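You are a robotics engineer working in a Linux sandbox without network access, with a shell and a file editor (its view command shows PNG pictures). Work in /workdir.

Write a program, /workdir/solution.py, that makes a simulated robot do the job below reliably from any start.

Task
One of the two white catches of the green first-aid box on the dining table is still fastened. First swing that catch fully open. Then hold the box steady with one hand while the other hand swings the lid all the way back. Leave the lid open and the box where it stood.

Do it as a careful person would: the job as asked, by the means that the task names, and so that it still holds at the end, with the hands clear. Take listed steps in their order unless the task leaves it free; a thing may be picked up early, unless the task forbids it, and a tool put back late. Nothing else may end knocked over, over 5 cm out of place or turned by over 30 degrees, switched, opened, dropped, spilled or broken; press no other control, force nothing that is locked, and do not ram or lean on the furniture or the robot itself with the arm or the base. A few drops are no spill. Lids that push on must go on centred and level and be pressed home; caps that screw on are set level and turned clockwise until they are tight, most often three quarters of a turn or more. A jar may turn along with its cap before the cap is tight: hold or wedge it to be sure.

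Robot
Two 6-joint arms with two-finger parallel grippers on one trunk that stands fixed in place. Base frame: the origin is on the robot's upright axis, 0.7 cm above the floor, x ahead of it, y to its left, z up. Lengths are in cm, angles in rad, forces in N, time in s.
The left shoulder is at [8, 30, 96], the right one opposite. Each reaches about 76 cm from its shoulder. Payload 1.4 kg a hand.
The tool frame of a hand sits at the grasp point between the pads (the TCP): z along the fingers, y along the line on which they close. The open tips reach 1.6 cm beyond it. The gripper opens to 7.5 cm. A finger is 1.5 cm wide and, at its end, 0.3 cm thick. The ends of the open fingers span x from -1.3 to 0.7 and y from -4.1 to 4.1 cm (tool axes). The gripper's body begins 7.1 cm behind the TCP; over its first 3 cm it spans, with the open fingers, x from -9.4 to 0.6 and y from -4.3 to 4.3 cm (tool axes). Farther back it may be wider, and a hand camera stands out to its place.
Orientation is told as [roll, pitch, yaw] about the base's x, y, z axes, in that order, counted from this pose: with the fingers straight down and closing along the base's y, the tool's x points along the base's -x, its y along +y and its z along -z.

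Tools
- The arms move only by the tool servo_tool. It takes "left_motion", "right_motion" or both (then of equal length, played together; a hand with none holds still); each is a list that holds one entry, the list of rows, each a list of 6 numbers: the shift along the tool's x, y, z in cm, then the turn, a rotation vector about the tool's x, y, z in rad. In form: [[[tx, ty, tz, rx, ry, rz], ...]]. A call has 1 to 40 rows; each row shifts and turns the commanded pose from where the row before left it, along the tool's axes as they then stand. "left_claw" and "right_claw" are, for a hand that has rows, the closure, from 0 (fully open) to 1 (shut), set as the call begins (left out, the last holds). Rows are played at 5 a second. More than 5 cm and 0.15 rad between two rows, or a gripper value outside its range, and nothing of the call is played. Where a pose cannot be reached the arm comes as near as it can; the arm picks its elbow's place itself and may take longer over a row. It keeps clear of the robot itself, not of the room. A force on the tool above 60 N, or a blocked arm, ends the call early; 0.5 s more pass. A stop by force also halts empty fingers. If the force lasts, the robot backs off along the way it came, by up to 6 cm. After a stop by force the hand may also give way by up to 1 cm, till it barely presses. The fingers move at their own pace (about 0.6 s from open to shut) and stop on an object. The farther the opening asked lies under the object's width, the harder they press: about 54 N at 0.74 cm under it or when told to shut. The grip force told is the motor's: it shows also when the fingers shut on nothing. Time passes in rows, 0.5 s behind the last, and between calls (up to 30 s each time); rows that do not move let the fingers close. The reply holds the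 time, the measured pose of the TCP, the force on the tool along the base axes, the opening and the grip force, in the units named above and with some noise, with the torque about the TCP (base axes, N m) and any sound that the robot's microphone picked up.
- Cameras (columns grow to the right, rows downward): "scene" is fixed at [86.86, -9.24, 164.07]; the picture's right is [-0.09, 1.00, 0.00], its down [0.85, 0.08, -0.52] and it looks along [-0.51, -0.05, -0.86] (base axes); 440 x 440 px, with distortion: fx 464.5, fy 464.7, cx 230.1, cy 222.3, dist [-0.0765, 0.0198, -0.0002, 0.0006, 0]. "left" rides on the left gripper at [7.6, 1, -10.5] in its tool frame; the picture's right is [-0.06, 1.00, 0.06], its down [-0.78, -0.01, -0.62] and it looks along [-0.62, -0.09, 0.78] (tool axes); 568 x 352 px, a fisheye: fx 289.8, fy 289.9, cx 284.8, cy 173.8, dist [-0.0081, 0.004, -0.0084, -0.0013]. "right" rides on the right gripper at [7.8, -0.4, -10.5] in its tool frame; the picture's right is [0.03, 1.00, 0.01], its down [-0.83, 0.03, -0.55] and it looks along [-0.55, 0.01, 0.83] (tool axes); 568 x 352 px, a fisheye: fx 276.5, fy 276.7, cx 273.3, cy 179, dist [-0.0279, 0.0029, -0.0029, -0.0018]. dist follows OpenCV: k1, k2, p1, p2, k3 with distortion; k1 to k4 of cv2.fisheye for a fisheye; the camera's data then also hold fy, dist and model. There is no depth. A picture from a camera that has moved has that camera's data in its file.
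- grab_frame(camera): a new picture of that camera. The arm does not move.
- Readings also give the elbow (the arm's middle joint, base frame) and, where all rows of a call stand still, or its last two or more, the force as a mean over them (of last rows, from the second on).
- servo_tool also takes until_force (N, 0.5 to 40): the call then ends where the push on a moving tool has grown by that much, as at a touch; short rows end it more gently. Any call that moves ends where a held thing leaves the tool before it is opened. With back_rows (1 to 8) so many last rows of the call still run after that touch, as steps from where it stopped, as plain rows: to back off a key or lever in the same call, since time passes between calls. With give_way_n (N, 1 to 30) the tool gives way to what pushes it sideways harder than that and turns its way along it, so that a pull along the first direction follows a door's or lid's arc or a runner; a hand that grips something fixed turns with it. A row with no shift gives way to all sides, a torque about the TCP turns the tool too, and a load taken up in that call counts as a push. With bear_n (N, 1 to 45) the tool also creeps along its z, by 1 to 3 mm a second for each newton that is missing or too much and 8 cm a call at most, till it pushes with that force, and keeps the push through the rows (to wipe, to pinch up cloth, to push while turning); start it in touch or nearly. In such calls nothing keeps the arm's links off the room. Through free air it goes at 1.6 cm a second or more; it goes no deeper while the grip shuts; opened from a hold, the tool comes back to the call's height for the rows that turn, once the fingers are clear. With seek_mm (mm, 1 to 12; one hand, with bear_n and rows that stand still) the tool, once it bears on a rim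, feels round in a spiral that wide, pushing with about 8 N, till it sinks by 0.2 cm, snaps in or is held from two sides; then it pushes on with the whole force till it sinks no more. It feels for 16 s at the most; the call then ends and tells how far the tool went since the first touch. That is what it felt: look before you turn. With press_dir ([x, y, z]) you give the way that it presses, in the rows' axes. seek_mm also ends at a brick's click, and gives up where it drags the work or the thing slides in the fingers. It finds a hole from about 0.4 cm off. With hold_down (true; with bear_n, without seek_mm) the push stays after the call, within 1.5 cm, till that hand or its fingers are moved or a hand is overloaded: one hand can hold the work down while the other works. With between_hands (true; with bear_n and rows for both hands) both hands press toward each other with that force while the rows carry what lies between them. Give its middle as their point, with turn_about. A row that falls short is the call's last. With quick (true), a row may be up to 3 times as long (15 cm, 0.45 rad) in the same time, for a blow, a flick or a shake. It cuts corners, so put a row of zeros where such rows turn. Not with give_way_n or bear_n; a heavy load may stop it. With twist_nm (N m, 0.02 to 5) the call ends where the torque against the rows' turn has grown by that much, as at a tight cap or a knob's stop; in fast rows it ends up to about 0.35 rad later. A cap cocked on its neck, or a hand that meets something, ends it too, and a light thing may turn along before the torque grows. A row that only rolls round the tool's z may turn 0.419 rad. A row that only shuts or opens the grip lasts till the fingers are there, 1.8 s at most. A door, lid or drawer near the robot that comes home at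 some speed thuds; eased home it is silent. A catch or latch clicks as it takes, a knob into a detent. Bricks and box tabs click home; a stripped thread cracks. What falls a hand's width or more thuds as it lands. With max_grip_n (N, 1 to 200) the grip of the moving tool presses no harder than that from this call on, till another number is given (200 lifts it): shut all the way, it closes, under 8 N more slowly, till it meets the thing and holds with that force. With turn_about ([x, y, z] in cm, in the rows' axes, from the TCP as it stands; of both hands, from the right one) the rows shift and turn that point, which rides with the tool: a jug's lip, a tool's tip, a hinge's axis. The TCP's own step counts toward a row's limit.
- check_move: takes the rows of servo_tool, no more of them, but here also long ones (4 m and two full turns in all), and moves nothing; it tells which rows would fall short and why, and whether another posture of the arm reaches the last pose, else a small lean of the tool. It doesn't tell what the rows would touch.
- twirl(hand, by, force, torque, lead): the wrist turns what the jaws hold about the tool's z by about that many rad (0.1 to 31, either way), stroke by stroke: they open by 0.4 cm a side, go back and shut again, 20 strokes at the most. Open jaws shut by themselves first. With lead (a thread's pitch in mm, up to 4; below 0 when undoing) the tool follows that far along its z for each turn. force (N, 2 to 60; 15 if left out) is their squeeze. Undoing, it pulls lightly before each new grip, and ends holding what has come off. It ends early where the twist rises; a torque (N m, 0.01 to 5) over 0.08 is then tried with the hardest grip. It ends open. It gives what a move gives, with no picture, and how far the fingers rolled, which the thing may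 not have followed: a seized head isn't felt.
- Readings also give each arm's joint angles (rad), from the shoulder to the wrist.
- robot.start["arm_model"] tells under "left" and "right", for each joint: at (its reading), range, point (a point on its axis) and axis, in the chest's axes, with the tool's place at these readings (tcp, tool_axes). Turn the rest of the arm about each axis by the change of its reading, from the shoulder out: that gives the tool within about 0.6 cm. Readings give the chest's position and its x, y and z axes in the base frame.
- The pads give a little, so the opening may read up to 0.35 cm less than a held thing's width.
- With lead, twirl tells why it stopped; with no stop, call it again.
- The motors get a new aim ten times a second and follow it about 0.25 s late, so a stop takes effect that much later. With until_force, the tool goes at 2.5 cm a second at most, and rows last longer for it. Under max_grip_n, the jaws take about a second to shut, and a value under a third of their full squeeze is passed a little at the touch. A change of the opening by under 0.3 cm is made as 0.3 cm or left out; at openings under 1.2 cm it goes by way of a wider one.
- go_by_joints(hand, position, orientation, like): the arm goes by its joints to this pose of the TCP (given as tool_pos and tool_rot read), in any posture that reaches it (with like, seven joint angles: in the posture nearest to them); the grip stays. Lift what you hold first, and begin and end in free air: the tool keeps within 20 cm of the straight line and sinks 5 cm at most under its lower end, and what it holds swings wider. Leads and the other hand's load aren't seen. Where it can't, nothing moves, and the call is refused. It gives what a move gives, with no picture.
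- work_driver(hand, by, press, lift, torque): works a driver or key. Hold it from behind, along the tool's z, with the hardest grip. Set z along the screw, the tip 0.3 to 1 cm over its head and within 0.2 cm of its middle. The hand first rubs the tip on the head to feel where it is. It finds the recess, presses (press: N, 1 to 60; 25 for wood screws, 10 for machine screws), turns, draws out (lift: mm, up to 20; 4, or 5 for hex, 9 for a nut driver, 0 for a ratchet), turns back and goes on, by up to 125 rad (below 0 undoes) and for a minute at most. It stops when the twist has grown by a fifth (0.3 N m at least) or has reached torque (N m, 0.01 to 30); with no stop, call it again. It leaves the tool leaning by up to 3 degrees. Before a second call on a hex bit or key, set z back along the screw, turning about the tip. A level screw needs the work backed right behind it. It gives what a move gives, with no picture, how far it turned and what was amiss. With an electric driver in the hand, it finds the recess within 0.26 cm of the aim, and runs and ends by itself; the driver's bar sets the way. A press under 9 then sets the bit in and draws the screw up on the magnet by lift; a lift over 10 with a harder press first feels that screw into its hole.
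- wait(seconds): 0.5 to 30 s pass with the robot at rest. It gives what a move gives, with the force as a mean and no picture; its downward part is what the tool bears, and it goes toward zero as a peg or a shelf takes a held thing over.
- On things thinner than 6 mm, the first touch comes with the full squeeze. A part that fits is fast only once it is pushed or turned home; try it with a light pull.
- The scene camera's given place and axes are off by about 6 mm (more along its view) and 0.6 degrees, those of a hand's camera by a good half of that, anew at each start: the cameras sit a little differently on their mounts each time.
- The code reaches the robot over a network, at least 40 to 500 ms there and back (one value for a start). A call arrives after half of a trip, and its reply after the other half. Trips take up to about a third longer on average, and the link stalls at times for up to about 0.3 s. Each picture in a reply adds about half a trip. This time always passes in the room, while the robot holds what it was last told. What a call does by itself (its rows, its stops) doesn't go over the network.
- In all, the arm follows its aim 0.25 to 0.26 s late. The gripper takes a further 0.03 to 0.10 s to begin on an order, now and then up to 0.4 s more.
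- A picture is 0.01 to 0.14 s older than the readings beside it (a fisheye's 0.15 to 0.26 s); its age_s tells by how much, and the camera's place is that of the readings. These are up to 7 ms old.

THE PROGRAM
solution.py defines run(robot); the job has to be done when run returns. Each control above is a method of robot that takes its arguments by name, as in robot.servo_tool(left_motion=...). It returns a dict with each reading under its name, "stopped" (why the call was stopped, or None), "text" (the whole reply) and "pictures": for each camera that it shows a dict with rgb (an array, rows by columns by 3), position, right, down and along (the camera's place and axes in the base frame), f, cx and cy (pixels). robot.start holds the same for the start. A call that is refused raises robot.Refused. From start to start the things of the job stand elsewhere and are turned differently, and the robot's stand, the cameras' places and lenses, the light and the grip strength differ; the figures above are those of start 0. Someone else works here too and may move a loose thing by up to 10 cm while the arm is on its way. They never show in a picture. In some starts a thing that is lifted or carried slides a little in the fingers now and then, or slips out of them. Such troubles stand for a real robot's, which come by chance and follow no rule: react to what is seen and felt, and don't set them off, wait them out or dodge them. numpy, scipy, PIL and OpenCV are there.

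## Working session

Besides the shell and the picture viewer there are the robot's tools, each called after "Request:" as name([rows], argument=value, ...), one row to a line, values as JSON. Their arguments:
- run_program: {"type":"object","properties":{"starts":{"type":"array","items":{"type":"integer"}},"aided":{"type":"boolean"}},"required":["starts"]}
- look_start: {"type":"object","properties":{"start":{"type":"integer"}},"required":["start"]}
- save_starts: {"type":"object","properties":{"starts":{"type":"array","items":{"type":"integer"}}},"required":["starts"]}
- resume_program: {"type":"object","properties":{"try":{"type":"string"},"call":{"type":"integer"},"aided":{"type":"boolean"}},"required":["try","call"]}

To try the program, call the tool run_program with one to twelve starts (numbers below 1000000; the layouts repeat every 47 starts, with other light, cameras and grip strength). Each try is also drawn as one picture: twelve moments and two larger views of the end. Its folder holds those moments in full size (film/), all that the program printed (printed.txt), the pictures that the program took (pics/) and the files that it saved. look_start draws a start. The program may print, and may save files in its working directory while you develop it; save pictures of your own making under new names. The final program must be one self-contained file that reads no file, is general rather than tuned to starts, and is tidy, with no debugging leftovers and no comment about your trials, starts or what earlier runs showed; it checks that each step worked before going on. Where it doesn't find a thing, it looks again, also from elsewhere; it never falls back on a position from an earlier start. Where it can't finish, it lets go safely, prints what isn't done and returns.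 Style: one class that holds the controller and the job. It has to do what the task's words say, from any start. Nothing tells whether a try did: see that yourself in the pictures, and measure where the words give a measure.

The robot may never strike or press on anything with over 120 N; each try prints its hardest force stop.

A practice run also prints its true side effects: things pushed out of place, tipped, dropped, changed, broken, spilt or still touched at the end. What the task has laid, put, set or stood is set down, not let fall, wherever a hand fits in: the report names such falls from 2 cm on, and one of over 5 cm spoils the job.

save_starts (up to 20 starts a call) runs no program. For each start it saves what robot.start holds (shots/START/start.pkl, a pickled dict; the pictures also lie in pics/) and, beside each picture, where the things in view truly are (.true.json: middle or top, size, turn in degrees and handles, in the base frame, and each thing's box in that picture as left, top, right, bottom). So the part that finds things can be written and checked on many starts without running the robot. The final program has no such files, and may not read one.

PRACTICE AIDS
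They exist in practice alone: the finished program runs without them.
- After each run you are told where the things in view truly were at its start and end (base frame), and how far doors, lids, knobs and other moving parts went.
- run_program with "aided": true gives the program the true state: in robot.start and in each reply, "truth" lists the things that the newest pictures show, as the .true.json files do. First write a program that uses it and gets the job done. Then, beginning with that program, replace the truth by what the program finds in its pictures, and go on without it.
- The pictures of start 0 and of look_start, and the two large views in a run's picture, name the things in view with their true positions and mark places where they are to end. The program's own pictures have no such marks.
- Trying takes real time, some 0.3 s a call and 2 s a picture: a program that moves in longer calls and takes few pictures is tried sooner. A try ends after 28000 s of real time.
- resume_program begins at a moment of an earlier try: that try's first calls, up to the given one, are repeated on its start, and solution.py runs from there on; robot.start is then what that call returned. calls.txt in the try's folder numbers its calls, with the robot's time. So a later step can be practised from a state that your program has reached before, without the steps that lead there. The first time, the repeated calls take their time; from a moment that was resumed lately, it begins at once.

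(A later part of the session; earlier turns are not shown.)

```bash
cd /workdir && cat src/b_vision.py; cat dev/hooks.py; cat dev/ed.py dev/L dev/K dev/common.py
```

```text
# ---------------------------------------------------------------- cameras

def camera_pose(picture):
    U, _, V = np.linalg.svd(np.c_[picture["right"], picture["down"], picture["along"]])
    return pose(U @ V, picture["position"])


def project(picture, points):
    """The pixels of points that are given in the camera's frame."""
    k = picture["dist"]
    radius = norm(points[..., :2], axis=-1) + 1e-9
    angle = np.arctan2(radius, points[..., 2])
    if picture.get("model") == "fisheye":
        spread = angle * np.polyval([*k[3::-1], 1], np.minimum(angle, 1.25) ** 2)
    else:
        slope = np.tan(np.minimum(angle, 1.2))
        spread = slope * np.polyval([k[1], k[0], 1], np.minimum(slope, 1) ** 2)
    return [picture["cx"], picture["cy"]] + (spread / radius)[..., None] * points[..., :2] * [picture["f"], picture["fy"]]


def sample(image, pixels):
    return cv2.remap(image, pixels.astype(np.float32), None, cv2.INTER_LINEAR, borderMode=cv2.BORDER_REPLICATE)


def colour_maps(picture):
    """The smoothed picture, how green it is and how white."""
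    rgb = cv2.GaussianBlur(picture["rgb"].astype(np.float32), (0, 0), 0.7)
    r, g, b = cv2.split(rgb)
    green = np.minimum(g - r, 2.5 * (g - b)) / (g + r + 20)
    return rgb, np.clip((green - 0.03) / 0.14, 0, 1), rgb.min(2) / 120


def finger_sections(opening, depths):
    """The corners of both fingers at these z of the tool frame: [finger, depth, corner, xyz]."""
    back, thickness = (np.interp(depths, FINGER[:, 0], FINGER[:, i]) for i in (1, 2))
    corners = [vectors(x, opening / 2 + y, depths) for x in (FINGER_FRONT, back) for y in (0, thickness)]
    return np.stack(corners, 1) * np.array([[1, 1, 1], [1, -1, 1]])[:, None, None]


def camera_mount(picture, mount):
    """A hand camera's pose in the tool frame, corrected by where it sees the wide-open fingers."""
    image = np.log(cv2.GaussianBlur(picture["rgb"].astype(np.float32), (0, 0), 0.9) + 20)
    image = 3 * image - 2 * image.mean(2, keepdims=True)
    dx, dy = cv2.Sobel(image, -1, 1, 0) / 8, cv2.Sobel(image, -1, 0, 1) / 8
    edges = [vectors(FINGER_FRONT, s * np.linspace(3.78, 3.92, 4), 1.58) for s in (-1, 1)]
    for finger in finger_sections(FULL_OPENING, np.linspace(1.3, -3.5, 25)):
        edges += [finger[:, 1], finger[:15, 2]]
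    points, along = np.vstack(edges), np.vstack([np.gradient(edge, axis=0) for edge in edges])

    def pixels(points):
        return project(picture, apply(inv(mount), points))

    tangent = unit(pixels(points + 0.1 * along) - pixels(points))
    shift = np.zeros(3)
    for step in (0.1, 0.02):
        shifts = shift + step * vectors(*grid(*[np.arange(-10, 11)] * 3))
        at = pixels(points - shifts[:, None])
        contrast = norm(sample(dx, at) * tangent[:, 1:] - sample(dy, at) * tangent[:, :1], axis=2)
        shift = shifts[(contrast / (contrast + 0.1)).mean(1).argmax()]
    return shifted(mount, shift)


# ---------------------------------------------------------------- seeing the box

# Its blocks: the angle of the state that moves it (3: none), colour, edge radius, low and high corner.
BLOCKS = [(3, GREEN, 1.2, (-12.48, -8.46, 0.28), (12.48, 8.46, 7)),
          (LID, GREEN, 0.5, (-12.48, -8.47, 7), (12.48, 8.47, 8.37)),
          (LID, GREEN, 0.15, (-2, -10, 7.4), (2, -8.4, 7.97)),
          (LID, WHITE, 0, (-3.52, -1.13, 8.37), (3.52, 1.13, 8.39)),
          (LID, WHITE, 0, (-1.13, -3.52, 8.37), (1.13, 3.52, 8.39)),
          *[(i, WHITE, 0.03, (u - 1.4, -9.13, 4.62), (u + 1.4, -8.71, 8.61)) for i, u in enumerate(CATCH_U)],
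          *[(i, WHITE, 0.06, (u - 1.41, -10.01, 8.51), (u + 1.41, -8.02, 9.01)) for i, u in enumerate(CATCH_U)]]
BLOCK_JOINT, BLOCK_COLOUR, BLOCK_RADIUS, BLOCK_LOW, BLOCK_HIGH = map(np.array, zip(*BLOCKS))
# How far a camera may be off against the box, along and about u, v, z: the scene's, a hand's after a long way
# and after a short one.
SCENE_DOUBT, HAND_DOUBT, NEAR_DOUBT = (2, 2, 2, 0.01, 0.01, 0.1), (2, 2, 2, 0.1, 0.1, 0.1), (1, 1, 0.4, 0.012, 0.012, 0.03)


def edge_marks():
    """Marks along the blocks' edges: block, point on the rounding's axis, its radius, direction, outward side."""
    marks = []
    for block, (_, _, radius, low, high) in enumerate(BLOCKS):
        middle, half = np.add(high, low) / 2, np.subtract(high, low) / 2
        for axis, a, b in itertools.product(range(3), (-1, 1), (-1, 1)):
            along, side = np.roll([1.0, 0, 0], axis), np.roll([0, a, b], axis)
            rounding = 0 if block == 0 and axis < 2 else radius
            count = round(2 * (half[axis] - radius) / (0.6 if block < 2 else 0.3))
            for i in range(count):
                point = middle + side * (half - rounding) + along * (half - radius) * ((2 * i + 1) / count - 1)
                marks.append((block, point, rounding, along, side))
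    return map(np.array, zip(*marks))


MARK_BLOCK, MARK_POINT, MARK_RADIUS, MARK_ALONG, MARK_SIDE = edge_marks()


def block_frames(state):
    return np.array([*catch_frame(state[:LID]), lid_frame(state[LID]), np.eye(4)])[BLOCK_JOINT]


def grazing_points(state, eye, marks):
    """Where sight lines from the eye graze the edges at these marks, their normals, and if they are outline."""
    T = block_frames(state)[MARK_BLOCK[marks]]
    R = T[:, :3, :3]
    normal = unit(np.cross(MARK_ALONG[marks], MARK_POINT[marks] - np.einsum("nji,nj->ni", R, eye - T[:, :3, 3])))
    normal *= np.sign((normal * MARK_SIDE[marks]).sum(1, keepdims=True))
    point = np.einsum("nij,nj->ni", R, MARK_POINT[marks] + MARK_RADIUS[marks, None] * normal) + T[:, :3, 3]
    return point, np.einsum("nij,nj->ni", R, normal), (normal * MARK_SIDE[marks]).min(1) > -1e-9


def sight_hits(state, eye, points):
    """At what share of the way from the eye to each point each block is met: [block, point]."""
    into = inv(block_frames(state))
    origin = apply(into, eye)[:, None]
    ray = apply(into, points) - origin + 1e-12
    inset = np.where(BLOCK_RADIUS < 1, 0.2 * BLOCK_RADIUS, 0)[:, None, None]
    a, b = (BLOCK_LOW[:, None] + inset - origin) / ray, (BLOCK_HIGH[:, None] - inset - origin) / ray
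    enter, leave = np.minimum(a, b).max(2), np.maximum(a, b).min(2)
    return np.where((enter < leave) & (enter > 0), enter, np.inf)


def visible_outline(view, C, state):
    """The marks at which camera C (box frame) should see a change of colour, with their pixels and normals."""
    eye = C[:3, 3]
    point, normal, shown = grazing_points(state, eye, slice(None))
    behind = []
    for offset in (-0.1, 0.08, 0.3):
        hits = sight_hits(state, eye, point + offset * normal)
        hits[MARK_BLOCK, np.arange(len(point))] = np.inf
        shown &= hits.min(0) > 0.995 if offset > 0 else hits[2:].min(0) > 0.98
        behind.append(np.where(np.isfinite(hits.min(0)), BLOCK_COLOUR[hits.argmin(0)], 0))
    colour = BLOCK_COLOUR[MARK_BLOCK]
    pixel, beside = project(view, apply(inv(C), [point, point + 0.01 * normal]))
    shown &= (behind[1] == behind[2]) & (behind[1] != colour) & (sample(view["hidden"], pixel[None])[0] == 0)
    green_side = (colour == GREEN).astype(int) - (behind[1] == GREEN)
    return np.flatnonzero(shown), pixel[shown], unit(beside - pixel)[shown], green_side[shown, None]


def find_edges(view, C, state, reach):
    """For each visible mark, the matching edge within reach pixels: marks, pixels, normals, weights, misses."""
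    marks, pixel, normal, green_side = visible_outline(view, C, state)
    if not len(marks):
        return marks, pixel, normal, np.zeros(0), np.zeros(0)
    steps = np.arange(-reach - 4, reach + 4.01, 0.5)
    line = pixel[:, None] + steps[:, None] * normal[:, None]
    rgb, green, white, hidden = (sample(image, line) for image in (*view["maps"], view["hidden"]))
    inside = np.where(green_side == 0, white, green_side * green)
    drop = np.zeros_like(inside)
    drop[:, 8:-8] = (inside[:, 5:-11] - inside[:, 11:-5]) * (hidden[:, 8:-8] == 0)
    rows, best = np.arange(len(marks)), 8 + (drop * np.exp(-0.5 * (steps / reach) ** 2))[:, 8:-8].argmax(1)
    window = rgb[rows[:, None], best[:, None] + np.arange(-6, 7)]
    change = window[:, -2:].mean(1) - window[:, :2].mean(1)
    slope = np.maximum(0, (np.diff(window, axis=1) * change[:, None]).sum(2)) ** 2 + 1e-9
    miss = steps[best] + slope @ (np.arange(12) - 5.5) / 2 / slope.sum(1)
    return marks, pixel + miss[:, None] * normal, normal, np.clip(2.5 * drop[rows, best] - 0.5, 0, 1), miss


def agreement(view, C, state):
    """The visible marks, and which of them lie on an edge of the picture."""
    marks, _, _, weight, miss = find_edges(view, C, state, 3)
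    return marks, (weight > 0.2) & (np.abs(miss) < 1.5)


def match(view, C, state):
    """The share of the expected outline that the picture shows; low where little of it is in view."""
    agrees = agreement(view, C, state)[1]
    return agrees.sum() / (len(agrees) + 10)


def fit(view, C, state, free=(), reach=12):
    """Fit the camera's pose in the box frame, and the free angles of the state, to the picture's edges."""
    free = list(free)
    pivot = apply(C, [0, 0, max(10, (RIM * Z_AXIS - C[:3, 3]) @ C[:3, 2])])
    prior = np.r_[view["doubt"], [0.5] * len(free)] ** -2.0

    def changed(x):
        angles = np.array(state, float)
        angles[free] += x[6:]
        return place(turn(x[3:6]), pivot + x[:3], pivot) @ C, angles

    x = np.zeros(len(prior))
    for width in [r for r in (45, 45, 30, 30, 20, 20, 12, 8, 5, 5, 3, 3) if r <= reach]:
        marks, edge, normal, weight, _ = find_edges(view, *changed(x), width)

        def misses(x):
            camera, angles = changed(x)
            points = grazing_points(angles, camera[:3, 3], marks)[0]
            return ((project(view, apply(inv(camera), points)) - edge) * normal).sum(1)

        miss = misses(x)
        J = np.array([(misses(x + 1e-4 * e) - miss) / 1e-4 for e in np.eye(len(x))]).T
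        step = np.zeros_like(x)
        for _ in range(5):
            w = weight / (1 + (4 * (miss + J @ step) / width) ** 2) / (0.8 * width) ** 2
            step = -np.linalg.solve(J.T @ (J * w[:, None]) + np.diag(prior), J.T @ (w * miss) + prior * x)
        x = x + step
    return changed(x)


def scan_angle(view, C, state, joint):
    """Try one angle of the state over its whole range: the angles, and the picture's evidence for each."""
    angles = np.arange(0, (LID_OPEN if joint == LID else CATCH_OPEN) + 0.01, (2 if joint == LID else 6) * DEG)
    evidence = []
    for angle in angles:
        marks, _, _, weight, miss = find_edges(view, C, np.where(np.arange(3) == joint, angle, state), 5)
        support = np.minimum(2 * weight, 1) * np.exp(-0.5 * (miss / view["slack"]) ** 2) - 0.4
        evidence.append(support[BLOCK_JOINT[MARK_BLOCK[marks]] == joint].sum())
    return angles, np.array(evidence)


def lid_candidates(view):
    """Box poses at which a view from above shows a green oblong with a white cross, at table height."""
    cell, table = 0.5, 75.0
    xs, ys = np.arange(10, 100, cell), np.arange(-60, 60, cell)
    plane = vectors(xs[:, None], ys, table + LID_TOP)
    pixels = project(view, apply(inv(camera_pose(view)), plane))
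    green = (sample(view["maps"][1], pixels) - 0.4) * (sample(view["hidden"], pixels) == 0)
    x, y = np.mgrid[-44:45, -44:45] * cell
    yaws, scores = np.arange(0, 180, 5) * DEG, []
    for yaw in yaws:
        u, v = np.abs(x * np.cos(yaw) + y * np.sin(yaw)), np.abs(y * np.cos(yaw) - x * np.sin(yaw))
        beyond = np.maximum(u - HALF_LENGTH, v - HALF_DEPTH)
        cross = (np.minimum(u, v) < 1.1) & (np.maximum(u, v) < 3.5)
        scores.append(cv2.filter2D(green, -1, 1.6 * (beyond < 0) - 0.6 * (beyond < 4) - 6 * cross))
    best, yaw = np.max(scores, 0), yaws[np.argmax(scores, 0)]
    for _ in range(3):
        i, j = np.unravel_index(best.argmax(), best.shape)
        best[max(i - 8, 0):i + 9, max(j - 8, 0):j + 9] = -np.inf
        yield [pose(turn(Z_AXIS, yaw[i, j] + half), [xs[i], ys[j], table]) for half in (0, np.pi)]


def find_shut_box(view):
    """The best match in a view from above for the box with its lid down: match, pose, state."""
    camera, best = camera_pose(view), (0, None, None)
    for both_ways in lid_candidates(view):
        for box in both_ways:
            state = np.zeros(3)
            C = fit(view, inv(box) @ camera, state)[0]
            for catch in range(LID):
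                evidence = scan_angle(view, C, state, catch)[1]
                state[catch] = 0 if evidence[0] > max(evidence[-1], 0) else CATCH_OPEN
            C = fit(view, C, state, reach=5)[0]
            best = max(best, (match(view, C, state), upright(camera @ inv(C)), state), key=lambda found: found[0])
        if best[0] > 0.65:
            break
    return best


def follow_box(view, box, state, reach=12):
    """The best match for a box that stands near a known pose, with its lid at any angle: match, pose, state."""
    camera, best = camera_pose(view), (-1,)
    for lid in (state[LID], *np.linspace(0, LID_OPEN, 11)):
        C, angles = fit(view, inv(box) @ camera, [*state[:LID], lid], [LID], reach)
        best = max(best, (match(view, C, angles), upright(camera @ inv(C)), angles), key=lambda found: found[0])
        if best[0] > 0.8:
            break
    quality, seen, angles = best
    sight = seen[:3, 3] - camera[:3, 3]
    return quality, shifted(seen, sight * (box[2, 3] - seen[2, 3]) / sight[2]), angles


def upright(box):
    return place(turn(Z_AXIS, np.arctan2(box[1, 0], box[0, 0])), apply(box, RIM * Z_AXIS), RIM * Z_AXIS)


def hidden_pixels(picture, own_hand, arms):
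    """The pixels that tell nothing of the box: the border, the camera's own hand, the arms (camera frame)."""
    hidden = np.zeros(picture["rgb"].shape[:2], np.uint8)

    def cover(points):
        cv2.fillConvexPoly(hidden, cv2.convexHull(project(picture, points).astype(np.int32)), 1)

    if own_hand:
        mount, opening = own_hand
        for finger in finger_sections(opening, np.array([1.6, -2, -5.7, -7.2])):
            for i in range(3):
                cover(apply(inv(mount), finger[i:i + 2].reshape(-1, 3)))
        cover(apply(inv(mount), vectors(*grid([-9.4, 0.8], np.linspace(-6, 6, 7), [-6, -10]))))
        unlit = cv2.morphologyEx((picture["rgb"].max(2) < 8).astype(np.uint8), cv2.MORPH_OPEN, np.ones((9, 9)))
        hidden = cv2.dilate(hidden | unlit, np.ones((17, 17)))
    for centres, radii in arms:
        for centre, radius in zip(centres, radii):
            if centre[2] > radius + 1:
                cover(centre + (radius + 1) * unit(vectors(*grid(*[[-1, -0.4, 0.4, 1]] * 3))))
    return np.pad(hidden[3:-3, 3:-3], 3, constant_values=1)




# ======== dev hooks
import pickle,traceback
np.set_printoptions(precision=2,suppress=True,linewidth=220)
_LOG=[];_MOV=[];_SEEN=set();_CTX=[];_OUT=open('log.txt','w')
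def _p(*a): print(*a,file=_OUT,flush=True)
CREEP=False
class _Proxy:
    def __init__(s,r):
        s.r=r;s.start=r.start;s.Refused=r.Refused;s.T={};s.n=0;s.B0=None;s.note(r.start);s.job=None;s.maxd=0
    def note(s,r):
        for t in r.get('truth') or []: s.T[t['name']]=t
        if s.B0 is None and 'first-aid box lid' in s.T: s.B0=s.B();s.y0=s.T['first-aid box']['yaw']
    def B(s):
        b=s.T['first-aid box'];a=-unit(s.T['first-aid box lid']['axis']);return pose(turn(Z_AXIS,np.arctan2(a[1],a[0])),b['centre'][:2]+[b['foot_top_z'][0]])
    def st(s):
        if s.B0 is None: return ''
        b=s.T['first-aid box'];d=apply(inv(s.B0),b['centre'])-[0,0,3.5];s.maxd=max(s.maxd,norm(d))
        return 'ang %s box %s %d %d'%([s.T.get('first-aid box '+k,{}).get('now') for k in('left catch','right catch','lid')],d.round(1),(b['yaw']-s.y0+90)%180-90,b['tilt'])
    def servo_tool(s,**k):
        r=s.r.servo_tool(**k);s.n+=1;s.note(r);return r
    def grab_frame(s,**k):
        r=s.r.grab_frame(**k);s.n+=1;s.note(r);return r
    def __getattr__(s,k):
        s.n+=1;return getattr(s.r,k)
class _Dev(FirstAidOpener):
    def play(s,paths,*a,**k):
        try: return super().play(paths,*a,**k)
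        finally:
            r=s.reading;ex=[l for l in r.get('text','').split('\n') if not l.startswith(('left_','right_','chest','clock','stops so far')) and 'joints allow' not in l]
            for h in paths:
                dq=inverse_kinematics(h,s.aim[h])[0]-inverse_kinematics(h,s.measured(h))[0]
                _p('  %3d %5.1f'%(s.robot.n,r['clock']),h[0],apply(s.where(h),TIP) if s.box is not None else '','dq',(1e3*dq).astype(int),'F',np.round(r[h+'_wrist_force']).astype(int),'w',r[h+'_grip_width'],'%dN'%r[h+'_gripper_force'],s.robot.st(),*ex)
                _MOV.append(dict(n=s.robot.n,h=h,q=inverse_kinematics(h,s.measured(h))[0],dq=dq,jq=r[h+'_joint angles'],holds=s.holds(h),ctx=list(_CTX)))
            e=' '.join(ex).strip()
            if e and e!='heard: click' and e[:25] not in _SEEN: _SEEN.add(e[:25]);print(s.robot.n,e[:130])
    def view(s,c):
        s.lastview=v=super().view(c);_LOG.append(dict(cam=c,view={k:x for k,x in v.items() if k!='maps'},T=dict(s.robot.T),read={k:x for k,x in s.reading.items() if k!='pictures'},box=s.box,state0=s.state.copy(),n=s.robot.n))
        if c in HANDS and s.box is not None: _LOG[-1].update(guess=s.where(c)@s.mount[c],mount=s.mount[c])
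        return v
    def locate(s,h,*a,**k):
        t0=apply(s.where(h),TIP);super().locate(h,*a,**k);v=s.lastview;C=s.where(h)@s.mount[h];_LOG[-1].update(C=C,state=s.state.copy())
        _p('      LOC',len(_LOG)-1,h[0],'%.2f'%match(v,C,s.state),len(agreement(v,C,s.state)[0]),'tip',apply(s.where(h),TIP),'jump',apply(s.where(h),TIP)-t0,'err',s.error[h][0].round(1),(rotvec(s.error[h][1])/DEG).round(1),(s.state/DEG).round(1))
    def track_box(s):
        ok=super().track_box();v=s.lastview;D=inv(s.origin)@s.box
        _p('      TRK',len(_LOG)-1,ok,'%.2f'%_Q[0],D[:2,3],'%.1f'%(rotvec(D[:3,:3])[2]/DEG),'lid %.1f'%(s.state[LID]/DEG))
        if not ok: print('trk-',end=' ')
        for h,g in s.tab_grips.items():
            if not CREEP: break
            try:
                v=s.view(h);C,st=fit(v,s.where(h)@s.mount[h],s.state,[LID],30);_LOG[-1].update(C=C,state=st)
                G=C@inv(s.mount[h]);N=tab_pose(g,st[LID]);L=inv(lid_frame(st[LID]))
                _p('      CREEP',len(_LOG)-1,'%.2f'%match(v,C,st),'pad-spot',apply(L@G,g.pad)-g.spot,'turn',(rotvec((L@G@inv(L@N))[:3,:3])/DEG).round(),'lid %.1f'%(st[LID]/DEG))
            except Exception as e: _p('CREEP',repr(e))
        return ok
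_C={};_Q=[0];_fb=follow_box
def follow_box(*a):
    r=_fb(*a);_Q[0]=r[0];return r
def _wrap(n):
    f=getattr(FirstAidOpener,n)
    def g(s,*a,**k):
        _C[n]=_C.get(n,0)+1
        if n not in('press','settle','travel'): _p(n,*[x for x in a if isinstance(x,(str,int,float))])
        _CTX.append(n)
        try: r=f(s,*a,**k)
        except Exception as e: _p('!!',n,e);raise
        finally: _CTX.pop()
        if n=='survey': D=inv(s.origin)@s.box;_p('   SURVEY',D[:2,3],'%.1f'%(rotvec(D[:3,:3])[2]/DEG),(s.state/DEG).round(1),s.robot.st())
        if 0 and n in('pry_catch','take_tab','pinch_wall'): print(n,s.robot.n,s.robot.st(),'w',s.reading['left_grip_width'],s.reading['right_grip_width'])
        return r
    setattr(_Dev,n,g)
for _n in 'pry_catch take_tab brace_box pinch_wall carry_lid open_lid survey draw_nearer lower_catch withdraw let_go put_back press_wall press settle travel turn_box'.split():
    if hasattr(FirstAidOpener,_n): _wrap(_n)
_pp,_pl=plan_press,plan_lid
def plan_press(*a,**k):
    r=_pp(*a,**k)
    if r: _p('PLAN pry',r[0],'z',r[1][:3,2],'y',r[1][:3,1],'x',r[1][:3,0])
    return r
def plan_lid(*a,**k):
    r=_pl(*a,**k)
    if r: _p('PLAN lid',r[0],'w',r[1].width,'z',r[1].R[:,2],'x',r[1].R[:,0],'spin',r[1].spin/DEG,'tip',apply(tab_pose(r[1],0),TIP),'hold',apply(r[3].rim,TIP),'z',r[3].rim[:3,2],'crack %.0f'%(r[3].crack/DEG))
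    return r
def run(robot):
    r=_Proxy(robot)
    try: _Dev(r).do_job()
    except Exception as e: _p(traceback.format_exc());print('EXC',repr(e))
    print('END',r.st(),'maxd %.1f'%r.maxd,{k:v for k,v in _C.items() if k in('pry_catch','lower_catch','take_tab','draw_nearer') and (v>1 or k[0]=='d')})
    pickle.dump(_LOG,open('log.pkl','wb'));pickle.dump(_MOV,open('mov.pkl','wb'))
def sub(path,a,b):
    s=open(path).read();assert s.count(a)==1,(path,a,s.count(a));open(path,'w').write(s.replace(a,b))
def between(path,a,b,new):
    s=open(path).read();i=s.index(a);j=s.index(b,i) if b else len(s);open(path,'w').write(s[:i]+new+s[j:])
A,V,P,J,H=['/workdir/'+f for f in ('src/a_geom.py','src/b_vision.py','src/c_plan.py','src/d_job.py','dev/hooks.py')]
#!/bin/bash
# usage: L run from to   (call numbers)
awk -v a=${2:-0} -v b=${3:-999} '/^Traceback/{exit} {if ($1 ~ /^[0-9]+$/) n=$1; if ((n>=a && n<=b) || $1=="PLAN") print}' /workdir/runs/$1/log.txt | sed -E 's/ +/ /g; s/\[ /[/g; s/ \]/]/g; s/ang \[90.0, 90.0, /lid[/; s/, 90.0, -?0.0\]/]/; s/; the commanded pose.*//; s/\[90. 90. 0.\]//; s/\[0. 90. 0.\]//; s/box \[-?0. -?0. -?0.\] 0 0//'
#!/bin/bash
# usage: K run pattern
grep -E "$2" /workdir/runs/$1/log.txt | sed -E 's/ +/ /g; s/\[ /[/g; s/ \]/]/g; s/ang \[90.0, 90.0, /lid[/; s/; the commanded pose.*//' | cut -c1-${3:-170}
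import json,pickle,glob,sys,time,os
for _f in sorted(glob.glob('/workdir/src/[a-d]_*.py')): exec(compile(open(_f).read(),_f,'exec'))
np.set_printoptions(precision=2,suppress=True,linewidth=220)
def trueB(T):
    b=T['first-aid box'];a=-unit(T['first-aid box lid']['axis'])
    if 'first-aid box right catch' in T and 'first-aid box left catch' in T: a=unit(np.array(T['first-aid box right catch']['pivot'])-T['first-aid box left catch']['pivot'])+a
    return pose(turn(Z_AXIS,np.arctan2(a[1],a[0])),b['centre'][:2]+[b['foot_top_z'][0]])
def shotB(n):
    L=[]
    for f in glob.glob(f'/workdir/shots/{n}/pics/*.true.json'): L+=json.load(open(f))['things']
    return trueB({t['name']:t for t in L})
```

Request:
run_program(starts=[6,19,26,28,29,16], aided=true)

```text
start 6: the program ran to its end; ended at 293 s after 135 calls; force stops 0; side effects: none; picture: runs/029_start6/film.png
truly, at the start (base frame, cm): first-aid box left catch middle [43.1, 6.9, 81.8], turned to 0.0 degrees (shut 0.0, open 90.0); first-aid box middle [54.8, 9.7, 77.8], turned -35.0 degrees; first-aid box lid middle [54.7, 9.6, 82.0], turned to -0.0 degrees (shut 0.0, open 100.0); first-aid box right catch middle [54.7, -4.4, 79.0], turned to 90.0 degrees (shut 0.0, open 90.0); apple middle [68.7, 34.8, 78.9], turned 179.0 degrees; plaster pack middle [61.4, 8.8, 75.9], turned -32.0 degrees; fruit bowl middle [73.1, 34.7, 77.9], turned 179.0 degrees; apple middle [75.2, 30.9, 78.9], turned -121.0 degrees; lemon middle [75.4, 38.5, 78.5], turned -61.0 degrees
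truly, at the end (base frame, cm): first-aid box left catch middle [41.5, 5.0, 79.0], turned to 90.0 degrees (shut 0.0, open 90.0); first-aid box middle [54.8, 9.9, 77.8], turned -35.0 degrees; first-aid box lid middle [60.9, 18.6, 90.1], turned to 98.8 degrees (shut 0.0, open 100.0); bandage roll middle [49.9, 18.7, 77.2]; saline bottle flap middle [44.6, 12.0, 80.0], turned to -0.0 degrees (shut 0.0, open 130.0); saline bottle middle [44.7, 12.1, 77.2], turned -35.0 degrees; bandage roll middle [53.7, 16.1, 77.2]; saline bottle flap middle [47.3, 10.1, 80.0], turned to -0.0 degrees (shut 0.0, open 130.0); saline bottle middle [47.4, 10.2, 77.2], turned -35.0 degrees; saline bottle flap middle [50.0, 8.2, 80.0], turned to -0.0 degrees (shut 0.0, open 130.0); saline bottle middle [50.1, 8.3, 77.2], turned -35.0 degrees; battery charger middle [37.2, 77.9, 82.8], turned -41.0 degrees; fruit bowl middle [73.1, 34.7, 77.9], turned 179.0 degrees; first-aid box right catch middle [54.6, -4.2, 79.0], turned to 90.0 degrees (shut 0.0, open 90.0); lemon middle [75.4, 38.5, 78.5], turned -61.0 degrees
truly, parts that move: first-aid box left catch turns from 0 (shut) to 90 (open) degrees: 0 at the start, 0 to 90 on the way, 90 at the end; first-aid box lid turns from 0 (shut) to 100 (open) degrees: -0 at the start, -0 to 100 on the way, 98.8 at the end; first-aid box right catch turns from 0 (shut) to 90 (open) degrees: 90 at the start, 90 to 90 on the way, 90 at the end; saline bottle flap turns from 0 (shut) to 130 (open) degrees: -0 at the start, -0 to -0 on the way, -0 at the end; saline bottle flap turns from 0 (shut) to 130 (open) degrees: -0 at the start, -0 to -0 on the way, -0 at the end; saline bottle flap turns from 0 (shut) to 130 (open) degrees: -0 at the start, -0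 to -0 on the way, -0 at the end; saline bottle flap turns from 0 (shut) to 130 (open) degrees: -0 at the start, -0 to -0 on the way, -0 at the end; saline bottle flap turns from 0 (shut) to 130 (open) degrees: -0 at the start, -0 to -0 on the way, -0 at the end
84 stopped in row 24 (right hand): the held thing left the tool; the commanded pose is now the measured one
Letting go to look again: the lid's tab has slipped out of the fingers.
Done: the catch and the lid are open.
END ang [90.0, 90.0, 98.8] box [-0.1  0.2  0. ] 0 0 maxd 1.9 {'take_tab': 2}

start 19: the program ran to its end; ended at 404 s after 172 calls; force stops 0; side effects: none; picture: runs/029_start19/film.png
truly, at the start (base frame, cm): first-aid box left catch middle [62.5, 14.7, 82.6], turned to 0.0 degrees (shut 0.0, open 90.0); first-aid box middle [51.2, 10.7, 78.6], turned 151.0 degrees; first-aid box lid middle [51.2, 10.8, 82.9], turned to -0.0 degrees (shut 0.0, open 100.0); first-aid box right catch middle [49.8, 24.8, 79.8], turned to 90.0 degrees (shut 0.0, open 90.0); plaster pack middle [44.5, 11.0, 76.8], turned 154.0 degrees; apple middle [67.6, 28.7, 79.7], turned 140.0 degrees; fruit bowl middle [71.7, 30.2, 78.7], turned 80.0 degrees; apple middle [72.5, 34.6, 79.7], turned 80.0 degrees; lemon middle [75.1, 27.4, 79.3], turned -160.0 degrees
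truly, at the end (base frame, cm): first-aid box left catch middle [64.9, 17.6, 79.8], turned to 90.0 degrees (shut 0.0, open 90.0); first-aid box middle [52.8, 10.2, 78.6], turned 156.0 degrees; first-aid box lid middle [48.4, 0.5, 90.9], turned to 99.7 degrees (shut 0.0, open 100.0); first-aid box right catch middle [50.3, 24.1, 79.8], turned to 90.0 degrees (shut 0.0, open 90.0); saline bottle flap middle [57.2, 12.8, 81.6], turned to -0.0 degrees (shut 0.0, open 130.0); apple middle [68.1, 28.5, 79.7], turned 141.0 degrees; saline bottle flap middle [60.2, 11.4, 81.6], turned to -0.0 degrees (shut 0.0, open 130.0); battery charger middle [41.1, 77.5, 83.6], turned -44.0 degrees; apple middle [73.0, 34.4, 79.7], turned 81.0 degrees; fruit bowl middle [72.3, 30.1, 78.7], turned 81.0 degrees; saline bottle flap middle [63.2, 10.1, 81.6], turned to -0.0 degrees (shut 0.0, open 130.0)
truly, parts that move: first-aid box left catch turns from 0 (shut) to 90 (open) degrees: 0 at the start, 0 to 90 on the way, 90 at the end; first-aid box lid turns from 0 (shut) to 100 (open) degrees: -0 at the start, -0 to 100 on the way, 99.7 at the end; first-aid box right catch turns from 0 (shut) to 90 (open) degrees: 90 at the start, 90 to 90 on the way, 90 at the end; saline bottle flap turns from 0 (shut) to 130 (open) degrees: -0 at the start, -0 to -0 on the way, -0 at the end; saline bottle flap turns from 0 (shut) to 130 (open) degrees: -0 at the start, -0 to -0 on the way, -0 at the end; saline bottle flap turns from 0 (shut) to 130 (open) degrees: -0 at the start, -0 to -0 on the way, -0 at the end; saline bottle flap turns from 0 (shut) to 130 (open) degrees: -0 at the start, -0 to -0 on the way, -0 at the end; saline bottle flap turns from 0 (shut) to 130 (open) degrees: -0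 at the start, -0 to -0 on the way, -0 at the end
Letting go to look again: the fingers do not come to rest on the box's wall.
104 left hand out of reach, approached as far as the arm can: row 1 (row 1: the arm can't take that pose from this posture; short by 0
Done: the catch and the lid are open.
END ang [90.0, 90.0, 99.7] box [-1.6 -0.3  0. ] 5 0 maxd 2.4 {'take_tab': 2}

start 26: the program ran to its end; ended at 235 s after 101 calls; force stops 0; side effects: none; picture: runs/029_start26/film.png
truly, at the start (base frame, cm): first-aid box left catch middle [65.8, -5.2, 81.8], turned to 0.0 degrees (shut 0.0, open 90.0); first-aid box middle [53.8, -4.9, 77.9], turned 131.0 degrees; first-aid box lid middle [53.9, -4.9, 82.1], turned to -0.0 degrees (shut 0.0, open 100.0); first-aid box right catch middle [57.4, 8.7, 79.1], turned to 90.0 degrees (shut 0.0, open 90.0); plaster pack middle [47.6, -2.3, 76.0], turned 134.0 degrees; gauze pack middle [53.2, 2.4, 75.4], turned 129.0 degrees; right charger bay spring contact middle [49.9, 68.6, 83.6], slid to -0.0 (shut 0.0, open 0.3); left charger bay spring contact middle [45.9, 73.1, 83.6], slid to -0.0 (shut 0.0, open 0.3); battery charger middle [49.5, 72.3, 82.9], turned -48.0 degrees
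truly, at the end (base frame, cm): first-aid box left catch middle [67.4, -4.4, 79.1], turned to 90.0 degrees (shut 0.0, open 90.0); first-aid box middle [53.3, -5.8, 77.9], turned 130.0 degrees; first-aid box lid middle [45.5, -12.5, 90.2], turned to 96.6 degrees (shut 0.0, open 100.0); bandage roll middle [55.8, -15.6, 77.3]; bandage roll middle [52.9, -12.1, 77.3]; battery charger middle [49.5, 72.3, 82.9], turned -48.0 degrees; first-aid box right catch middle [57.0, 7.8, 79.1], turned to 90.0 degrees (shut 0.0, open 90.0); plaster pack middle [47.1, -3.2, 76.0], turned 133.0 degrees; saline bottle flap middle [62.7, -10.3, 80.0], turned to -0.0 degrees (shut 0.0, open 130.0); saline bottle flap middle [60.5, -7.8, 80.0], turned to -0.0 degrees (shut 0.0, open 130.0); saline bottle middle [62.6, -10.4, 77.3], turned 130.0 degrees; saline bottle flap middle [58.4, -5.3, 80.0], turned to -0.0 degrees (shut 0.0, open 130.0); saline bottle middle [60.4, -7.9, 77.3], turned 131.0 degrees; saline bottle middle [58.3, -5.4, 77.3], turned 131.0 degrees
truly, parts that move: first-aid box left catch turns from 0 (shut) to 90 (open) degrees: 0 at the start, 0 to 90 on the way, 90 at the end; first-aid box lid turns from 0 (shut) to 100 (open) degrees: -0 at the start, -0 to 100 on the way, 96.6 at the end; first-aid box right catch turns from 0 (shut) to 90 (open) degrees: 90 at the start, 90 to 90 on the way, 90 at the end; right charger bay spring contact slides from 0 (shut) to 3 (open) mm: -0 at the start, -0 to -0 on the way, -0 at the end; left charger bay spring contact slides from 0 (shut) to 3 (open) mm: -0 at the start, -0 to -0 on the way, -0 at the end; saline bottle flap turns from 0 (shut) to 130 (open) degrees: -0 at the start, -0 to -0 on the way, -0 at the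 end; saline bottle flap turns from 0 (shut) to 130 (open) degrees: -0 at the start, -0 to -0 on the way, -0 at the end; saline bottle flap turns from 0 (shut) to 130 (open) degrees: -0 at the start, -0 to -0 on the way, -0 at the end
Done: the catch and the lid are open.
END ang [90.0, 90.0, 96.6] box [-0.4  1.   0. ] -1 0 maxd 2.1 {}

start 28: the program ran to its end; ended at 231 s after 108 calls; force stops 0; side effects: none; picture: runs/029_start28/film.png
truly, at the start (base frame, cm): first-aid box left catch middle [57.6, -16.2, 82.3], turned to 0.0 degrees (shut 0.0, open 90.0); first-aid box middle [57.4, -4.2, 78.3], turned 43.0 degrees; first-aid box lid middle [57.4, -4.2, 82.6], turned to -0.0 degrees (shut 0.0, open 100.0); bandage roll middle [47.8, -7.2, 77.8]; bandage roll middle [51.1, -4.1, 77.8]; right charger bay spring contact middle [46.7, 65.2, 84.1], slid to -0.0 (shut 0.0, open 0.3); plaster pack middle [59.7, 2.1, 76.6], turned 46.0 degrees; battery charger middle [46.3, 68.9, 83.3], turned -49.0 degrees; first-aid box right catch middle [71.2, -7.2, 79.5], turned to 90.0 degrees (shut 0.0, open 90.0); apple middle [76.6, 12.5, 79.4], turned 149.0 degrees; apple middle [80.6, 19.0, 79.4], turned 89.0 degrees; draughts piece middle [81.2, -26.1, 76.5], turned 131.0 degrees; draughts piece middle [81.2, -20.9, 76.5], turned 131.0 degrees
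truly, at the end (base frame, cm): first-aid box left catch middle [56.9, -16.3, 79.5], turned to 90.0 degrees (shut 0.0, open 90.0); first-aid box middle [53.6, -2.5, 78.3], turned 48.0 degrees; first-aid box lid middle [53.6, -2.6, 82.6], turned to -0.0 degrees (shut 0.0, open 100.0); battery charger middle [46.3, 68.9, 83.3], turned -49.0 degrees; bandage roll middle [44.3, -6.3, 77.8]; bandage roll middle [47.3, -2.9, 77.8]; plaster pack middle [55.3, 4.0, 76.6], turned 51.0 degrees
truly, parts that move: first-aid box left catch turns from 0 (shut) to 90 (open) degrees: 0 at the start, 0 to 90 on the way, 90 at the end; first-aid box lid turns from 0 (shut) to 100 (open) degrees: -0 at the start, -0 to 17.7 on the way, -0 at the end; right charger bay spring contact slides from 0 (shut) to 3 (open) mm: -0 at the start, -0 to -0 on the way, -0 at the end; first-aid box right catch turns from 0 (shut) to 90 (open) degrees: 90 at the start, 90 to 90 on the way, 90 at the end
68 heard: thud stopped in row 3 (right hand): the held thing left the tool; the commanded pose is now the measured one
Letting go to look again: the lid's tab has slipped out of the fingers.
Letting go to look again: the box is out of reach.
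Letting go to look again: the box is out of reach.
Letting go to look again: the box is out of reach.
Letting go to look again: the box is out of reach.
Letting go to look again: the box is out of reach.
Not done: the lid is not all the way back; the box is not where it stood.
END ang [90.0, 90.0, -0.0] box [-1.6  3.8  0. ] 5 0 maxd 4.2 {'draw_nearer': 7}

start 29: the program ran to its end; ended at 206 s after 90 calls; force stops 0; side effects: none; picture: runs/029_start29/film.png
truly, at the start (base frame, cm): first-aid box left catch middle [51.1, -18.5, 82.1], turned to 0.0 degrees (shut 0.0, open 90.0); first-aid box middle [54.3, -7.0, 78.2], turned 26.0 degrees; first-aid box lid middle [54.3, -7.1, 82.4], turned to -0.0 degrees (shut 0.0, open 100.0); bandage roll middle [44.3, -7.0, 77.6]; bandage roll middle [48.4, -5.0, 77.6]; first-aid box right catch middle [66.6, -13.9, 79.4], turned to 90.0 degrees (shut 0.0, open 90.0); plaster pack middle [58.4, -1.7, 76.4], turned 29.0 degrees; right charger bay spring contact middle [44.3, 66.2, 83.9], slid to -0.0 (shut 0.0, open 0.3); battery charger middle [43.7, 69.8, 83.2], turned -46.0 degrees; apple middle [78.1, 20.9, 79.2], turned 178.0 degrees
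truly, at the end (base frame, cm): first-aid box left catch middle [51.7, -21.2, 79.4], turned to 90.0 degrees (shut 0.0, open 90.0); first-aid box middle [54.2, -7.3, 78.2], turned 24.0 degrees; first-aid box lid middle [49.8, 2.5, 90.4], turned to 100.0 degrees (shut 0.0, open 100.0); saline bottle flap middle [47.3, -15.0, 80.5], turned to -0.0 degrees (shut 0.0, open 130.0); saline bottle middle [47.2, -14.9, 77.7], turned 24.0 degrees; saline bottle flap middle [50.3, -13.7, 80.5], turned to -0.0 degrees (shut 0.0, open 130.0); saline bottle middle [50.3, -13.5, 77.7], turned 24.0 degrees; saline bottle flap middle [53.3, -12.3, 80.5], turned to -0.0 degrees (shut 0.0, open 130.0); saline bottle middle [53.3, -12.2, 77.7], turned 24.0 degrees; bandage roll middle [44.2, -7.0, 77.6]; bandage roll middle [48.3, -5.1, 77.6]; first-aid box right catch middle [66.3, -14.6, 79.4], turned to 90.0 degrees (shut 0.0, open 90.0); gauze pack middle [61.5, -8.7, 75.7], turned 22.0 degrees
truly, parts that move: first-aid box left catch turns from 0 (shut) to 90 (open) degrees: 0 at the start, 0 to 90 on the way, 90 at the end; first-aid box lid turns from 0 (shut) to 100 (open) degrees: -0 at the start, -0 to 100 on the way, 100 at the end; first-aid box right catch turns from 0 (shut) to 90 (open) degrees: 90 at the start, 90 to 90 on the way, 90 at the end; right charger bay spring contact slides from 0 (shut) to 3 (open) mm: -0 at the start, -0 to -0 on the way, -0 at the end; saline bottle flap turns from 0 (shut) to 130 (open) degrees: -0 at the start, -0 to -0 on the way, -0 at the end; saline bottle flap turns from 0 (shut) to 130 (open) degrees: -0 at the start, -0 to -0 on the way, -0 at the end; saline bottle flap turns from 0 (shut) to 130 (open) degrees: -0 at the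 start, -0 to -0 on the way, -0 at the end; saline bottle flap turns from 0 (shut) to 130 (open) degrees: -0 at the start, -0 to -0 on the way, -0 at the end
75 stopped in row 19 (right hand): the held thing left the tool; the commanded pose is now the measured one
Done: the catch and the lid are open.
END ang [90.0, 90.0, 100.0] box [-0.2 -0.2  0. ] -2 0 maxd 0.7 {}

start 16: the program ran to its end; ended at 202 s after 93 calls; force stops 0; side effects: none; picture: runs/029_start16/film.png
truly, at the start (base frame, cm): first-aid box left catch middle [60.1, 4.0, 81.9], turned to 0.0 degrees (shut 0.0, open 90.0); first-aid box middle [48.4, 6.7, 77.9], turned 119.0 degrees; first-aid box lid middle [48.4, 6.7, 82.1], turned to -0.0 degrees (shut 0.0, open 100.0); first-aid box right catch middle [54.7, 19.3, 79.1], turned to 90.0 degrees (shut 0.0, open 90.0); plaster pack middle [42.9, 10.5, 76.0], turned 122.0 degrees; apple middle [69.1, 27.2, 79.0], turned -168.0 degrees; bandage roll middle [46.7, 0.7, 77.3]; fruit bowl middle [73.4, 28.1, 78.0], turned -168.0 degrees; lemon middle [74.7, 32.3, 78.6], turned -48.0 degrees; apple middle [76.3, 24.8, 79.0], turned -108.0 degrees
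truly, at the end (base frame, cm): first-aid box left catch middle [62.3, 5.8, 79.1], turned to 90.0 degrees (shut 0.0, open 90.0); first-aid box middle [48.2, 6.7, 77.9], turned 121.0 degrees; first-aid box lid middle [39.0, 1.2, 90.2], turned to 100.0 degrees (shut 0.0, open 100.0); first-aid box right catch middle [54.1, 19.6, 79.1], turned to 90.0 degrees (shut 0.0, open 90.0); gauze pack middle [48.8, 14.1, 75.4], turned 119.0 degrees; plaster pack middle [42.6, 10.3, 76.0], turned 124.0 degrees; apple middle [69.1, 27.2, 79.0], turned -168.0 degrees; saline bottle flap middle [53.3, 6.4, 80.7], turned to -0.0 degrees (shut 0.0, open 130.0); saline bottle middle [53.1, 6.3, 77.6], turned 121.0 degrees; bandage roll middle [49.1, -3.3, 77.3]; saline bottle flap middle [55.0, 3.5, 80.7], turned to -0.0 degrees (shut 0.0, open 130.0); lemon middle [74.3, 31.2, 78.6], turned -38.0 degrees; bandage roll middle [46.7, 0.6, 77.3]; fruit bowl middle [73.4, 28.1, 78.0], turned -168.0 degrees; saline bottle middle [54.8, 3.5, 77.6], turned 121.0 degrees
truly, parts that move: first-aid box left catch turns from 0 (shut) to 90 (open) degrees: 0 at the start, 0 to 90 on the way, 90 at the end; first-aid box lid turns from 0 (shut) to 100 (open) degrees: -0 at the start, -0 to 100 on the way, 100 at the end; first-aid box right catch turns from 0 (shut) to 90 (open) degrees: 90 at the start, 90 to 90 on the way, 90 at the end; corn flake dispenser knob turns from 0 (shut) to 360 (open) degrees: -0 at the start, -0 to -0 on the way, -0 at the end; saline bottle flap turns from 0 (shut) to 130 (open) degrees: -0 at the start, -0 to -0 on the way, -0 at the end; saline bottle flap turns from 0 (shut) to 130 (open) degrees: -0 at the start, -0 to -0 on the way, -0 at the end; saline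 bottle flap turns from 0 (shut) to 130 (open) degrees: -0 at the start, -0 to -0 on the way, -0 at the end; saline bottle flap turns from 0 (shut) to 130 (open) degrees: -0 at the start, -0 to -0 on the way, -0 at the end
Done: the catch and the lid are open.
END ang [90.0, 90.0, 100.0] box [0.1 0.2 0. ] 2 0 maxd 1.7 {}
```

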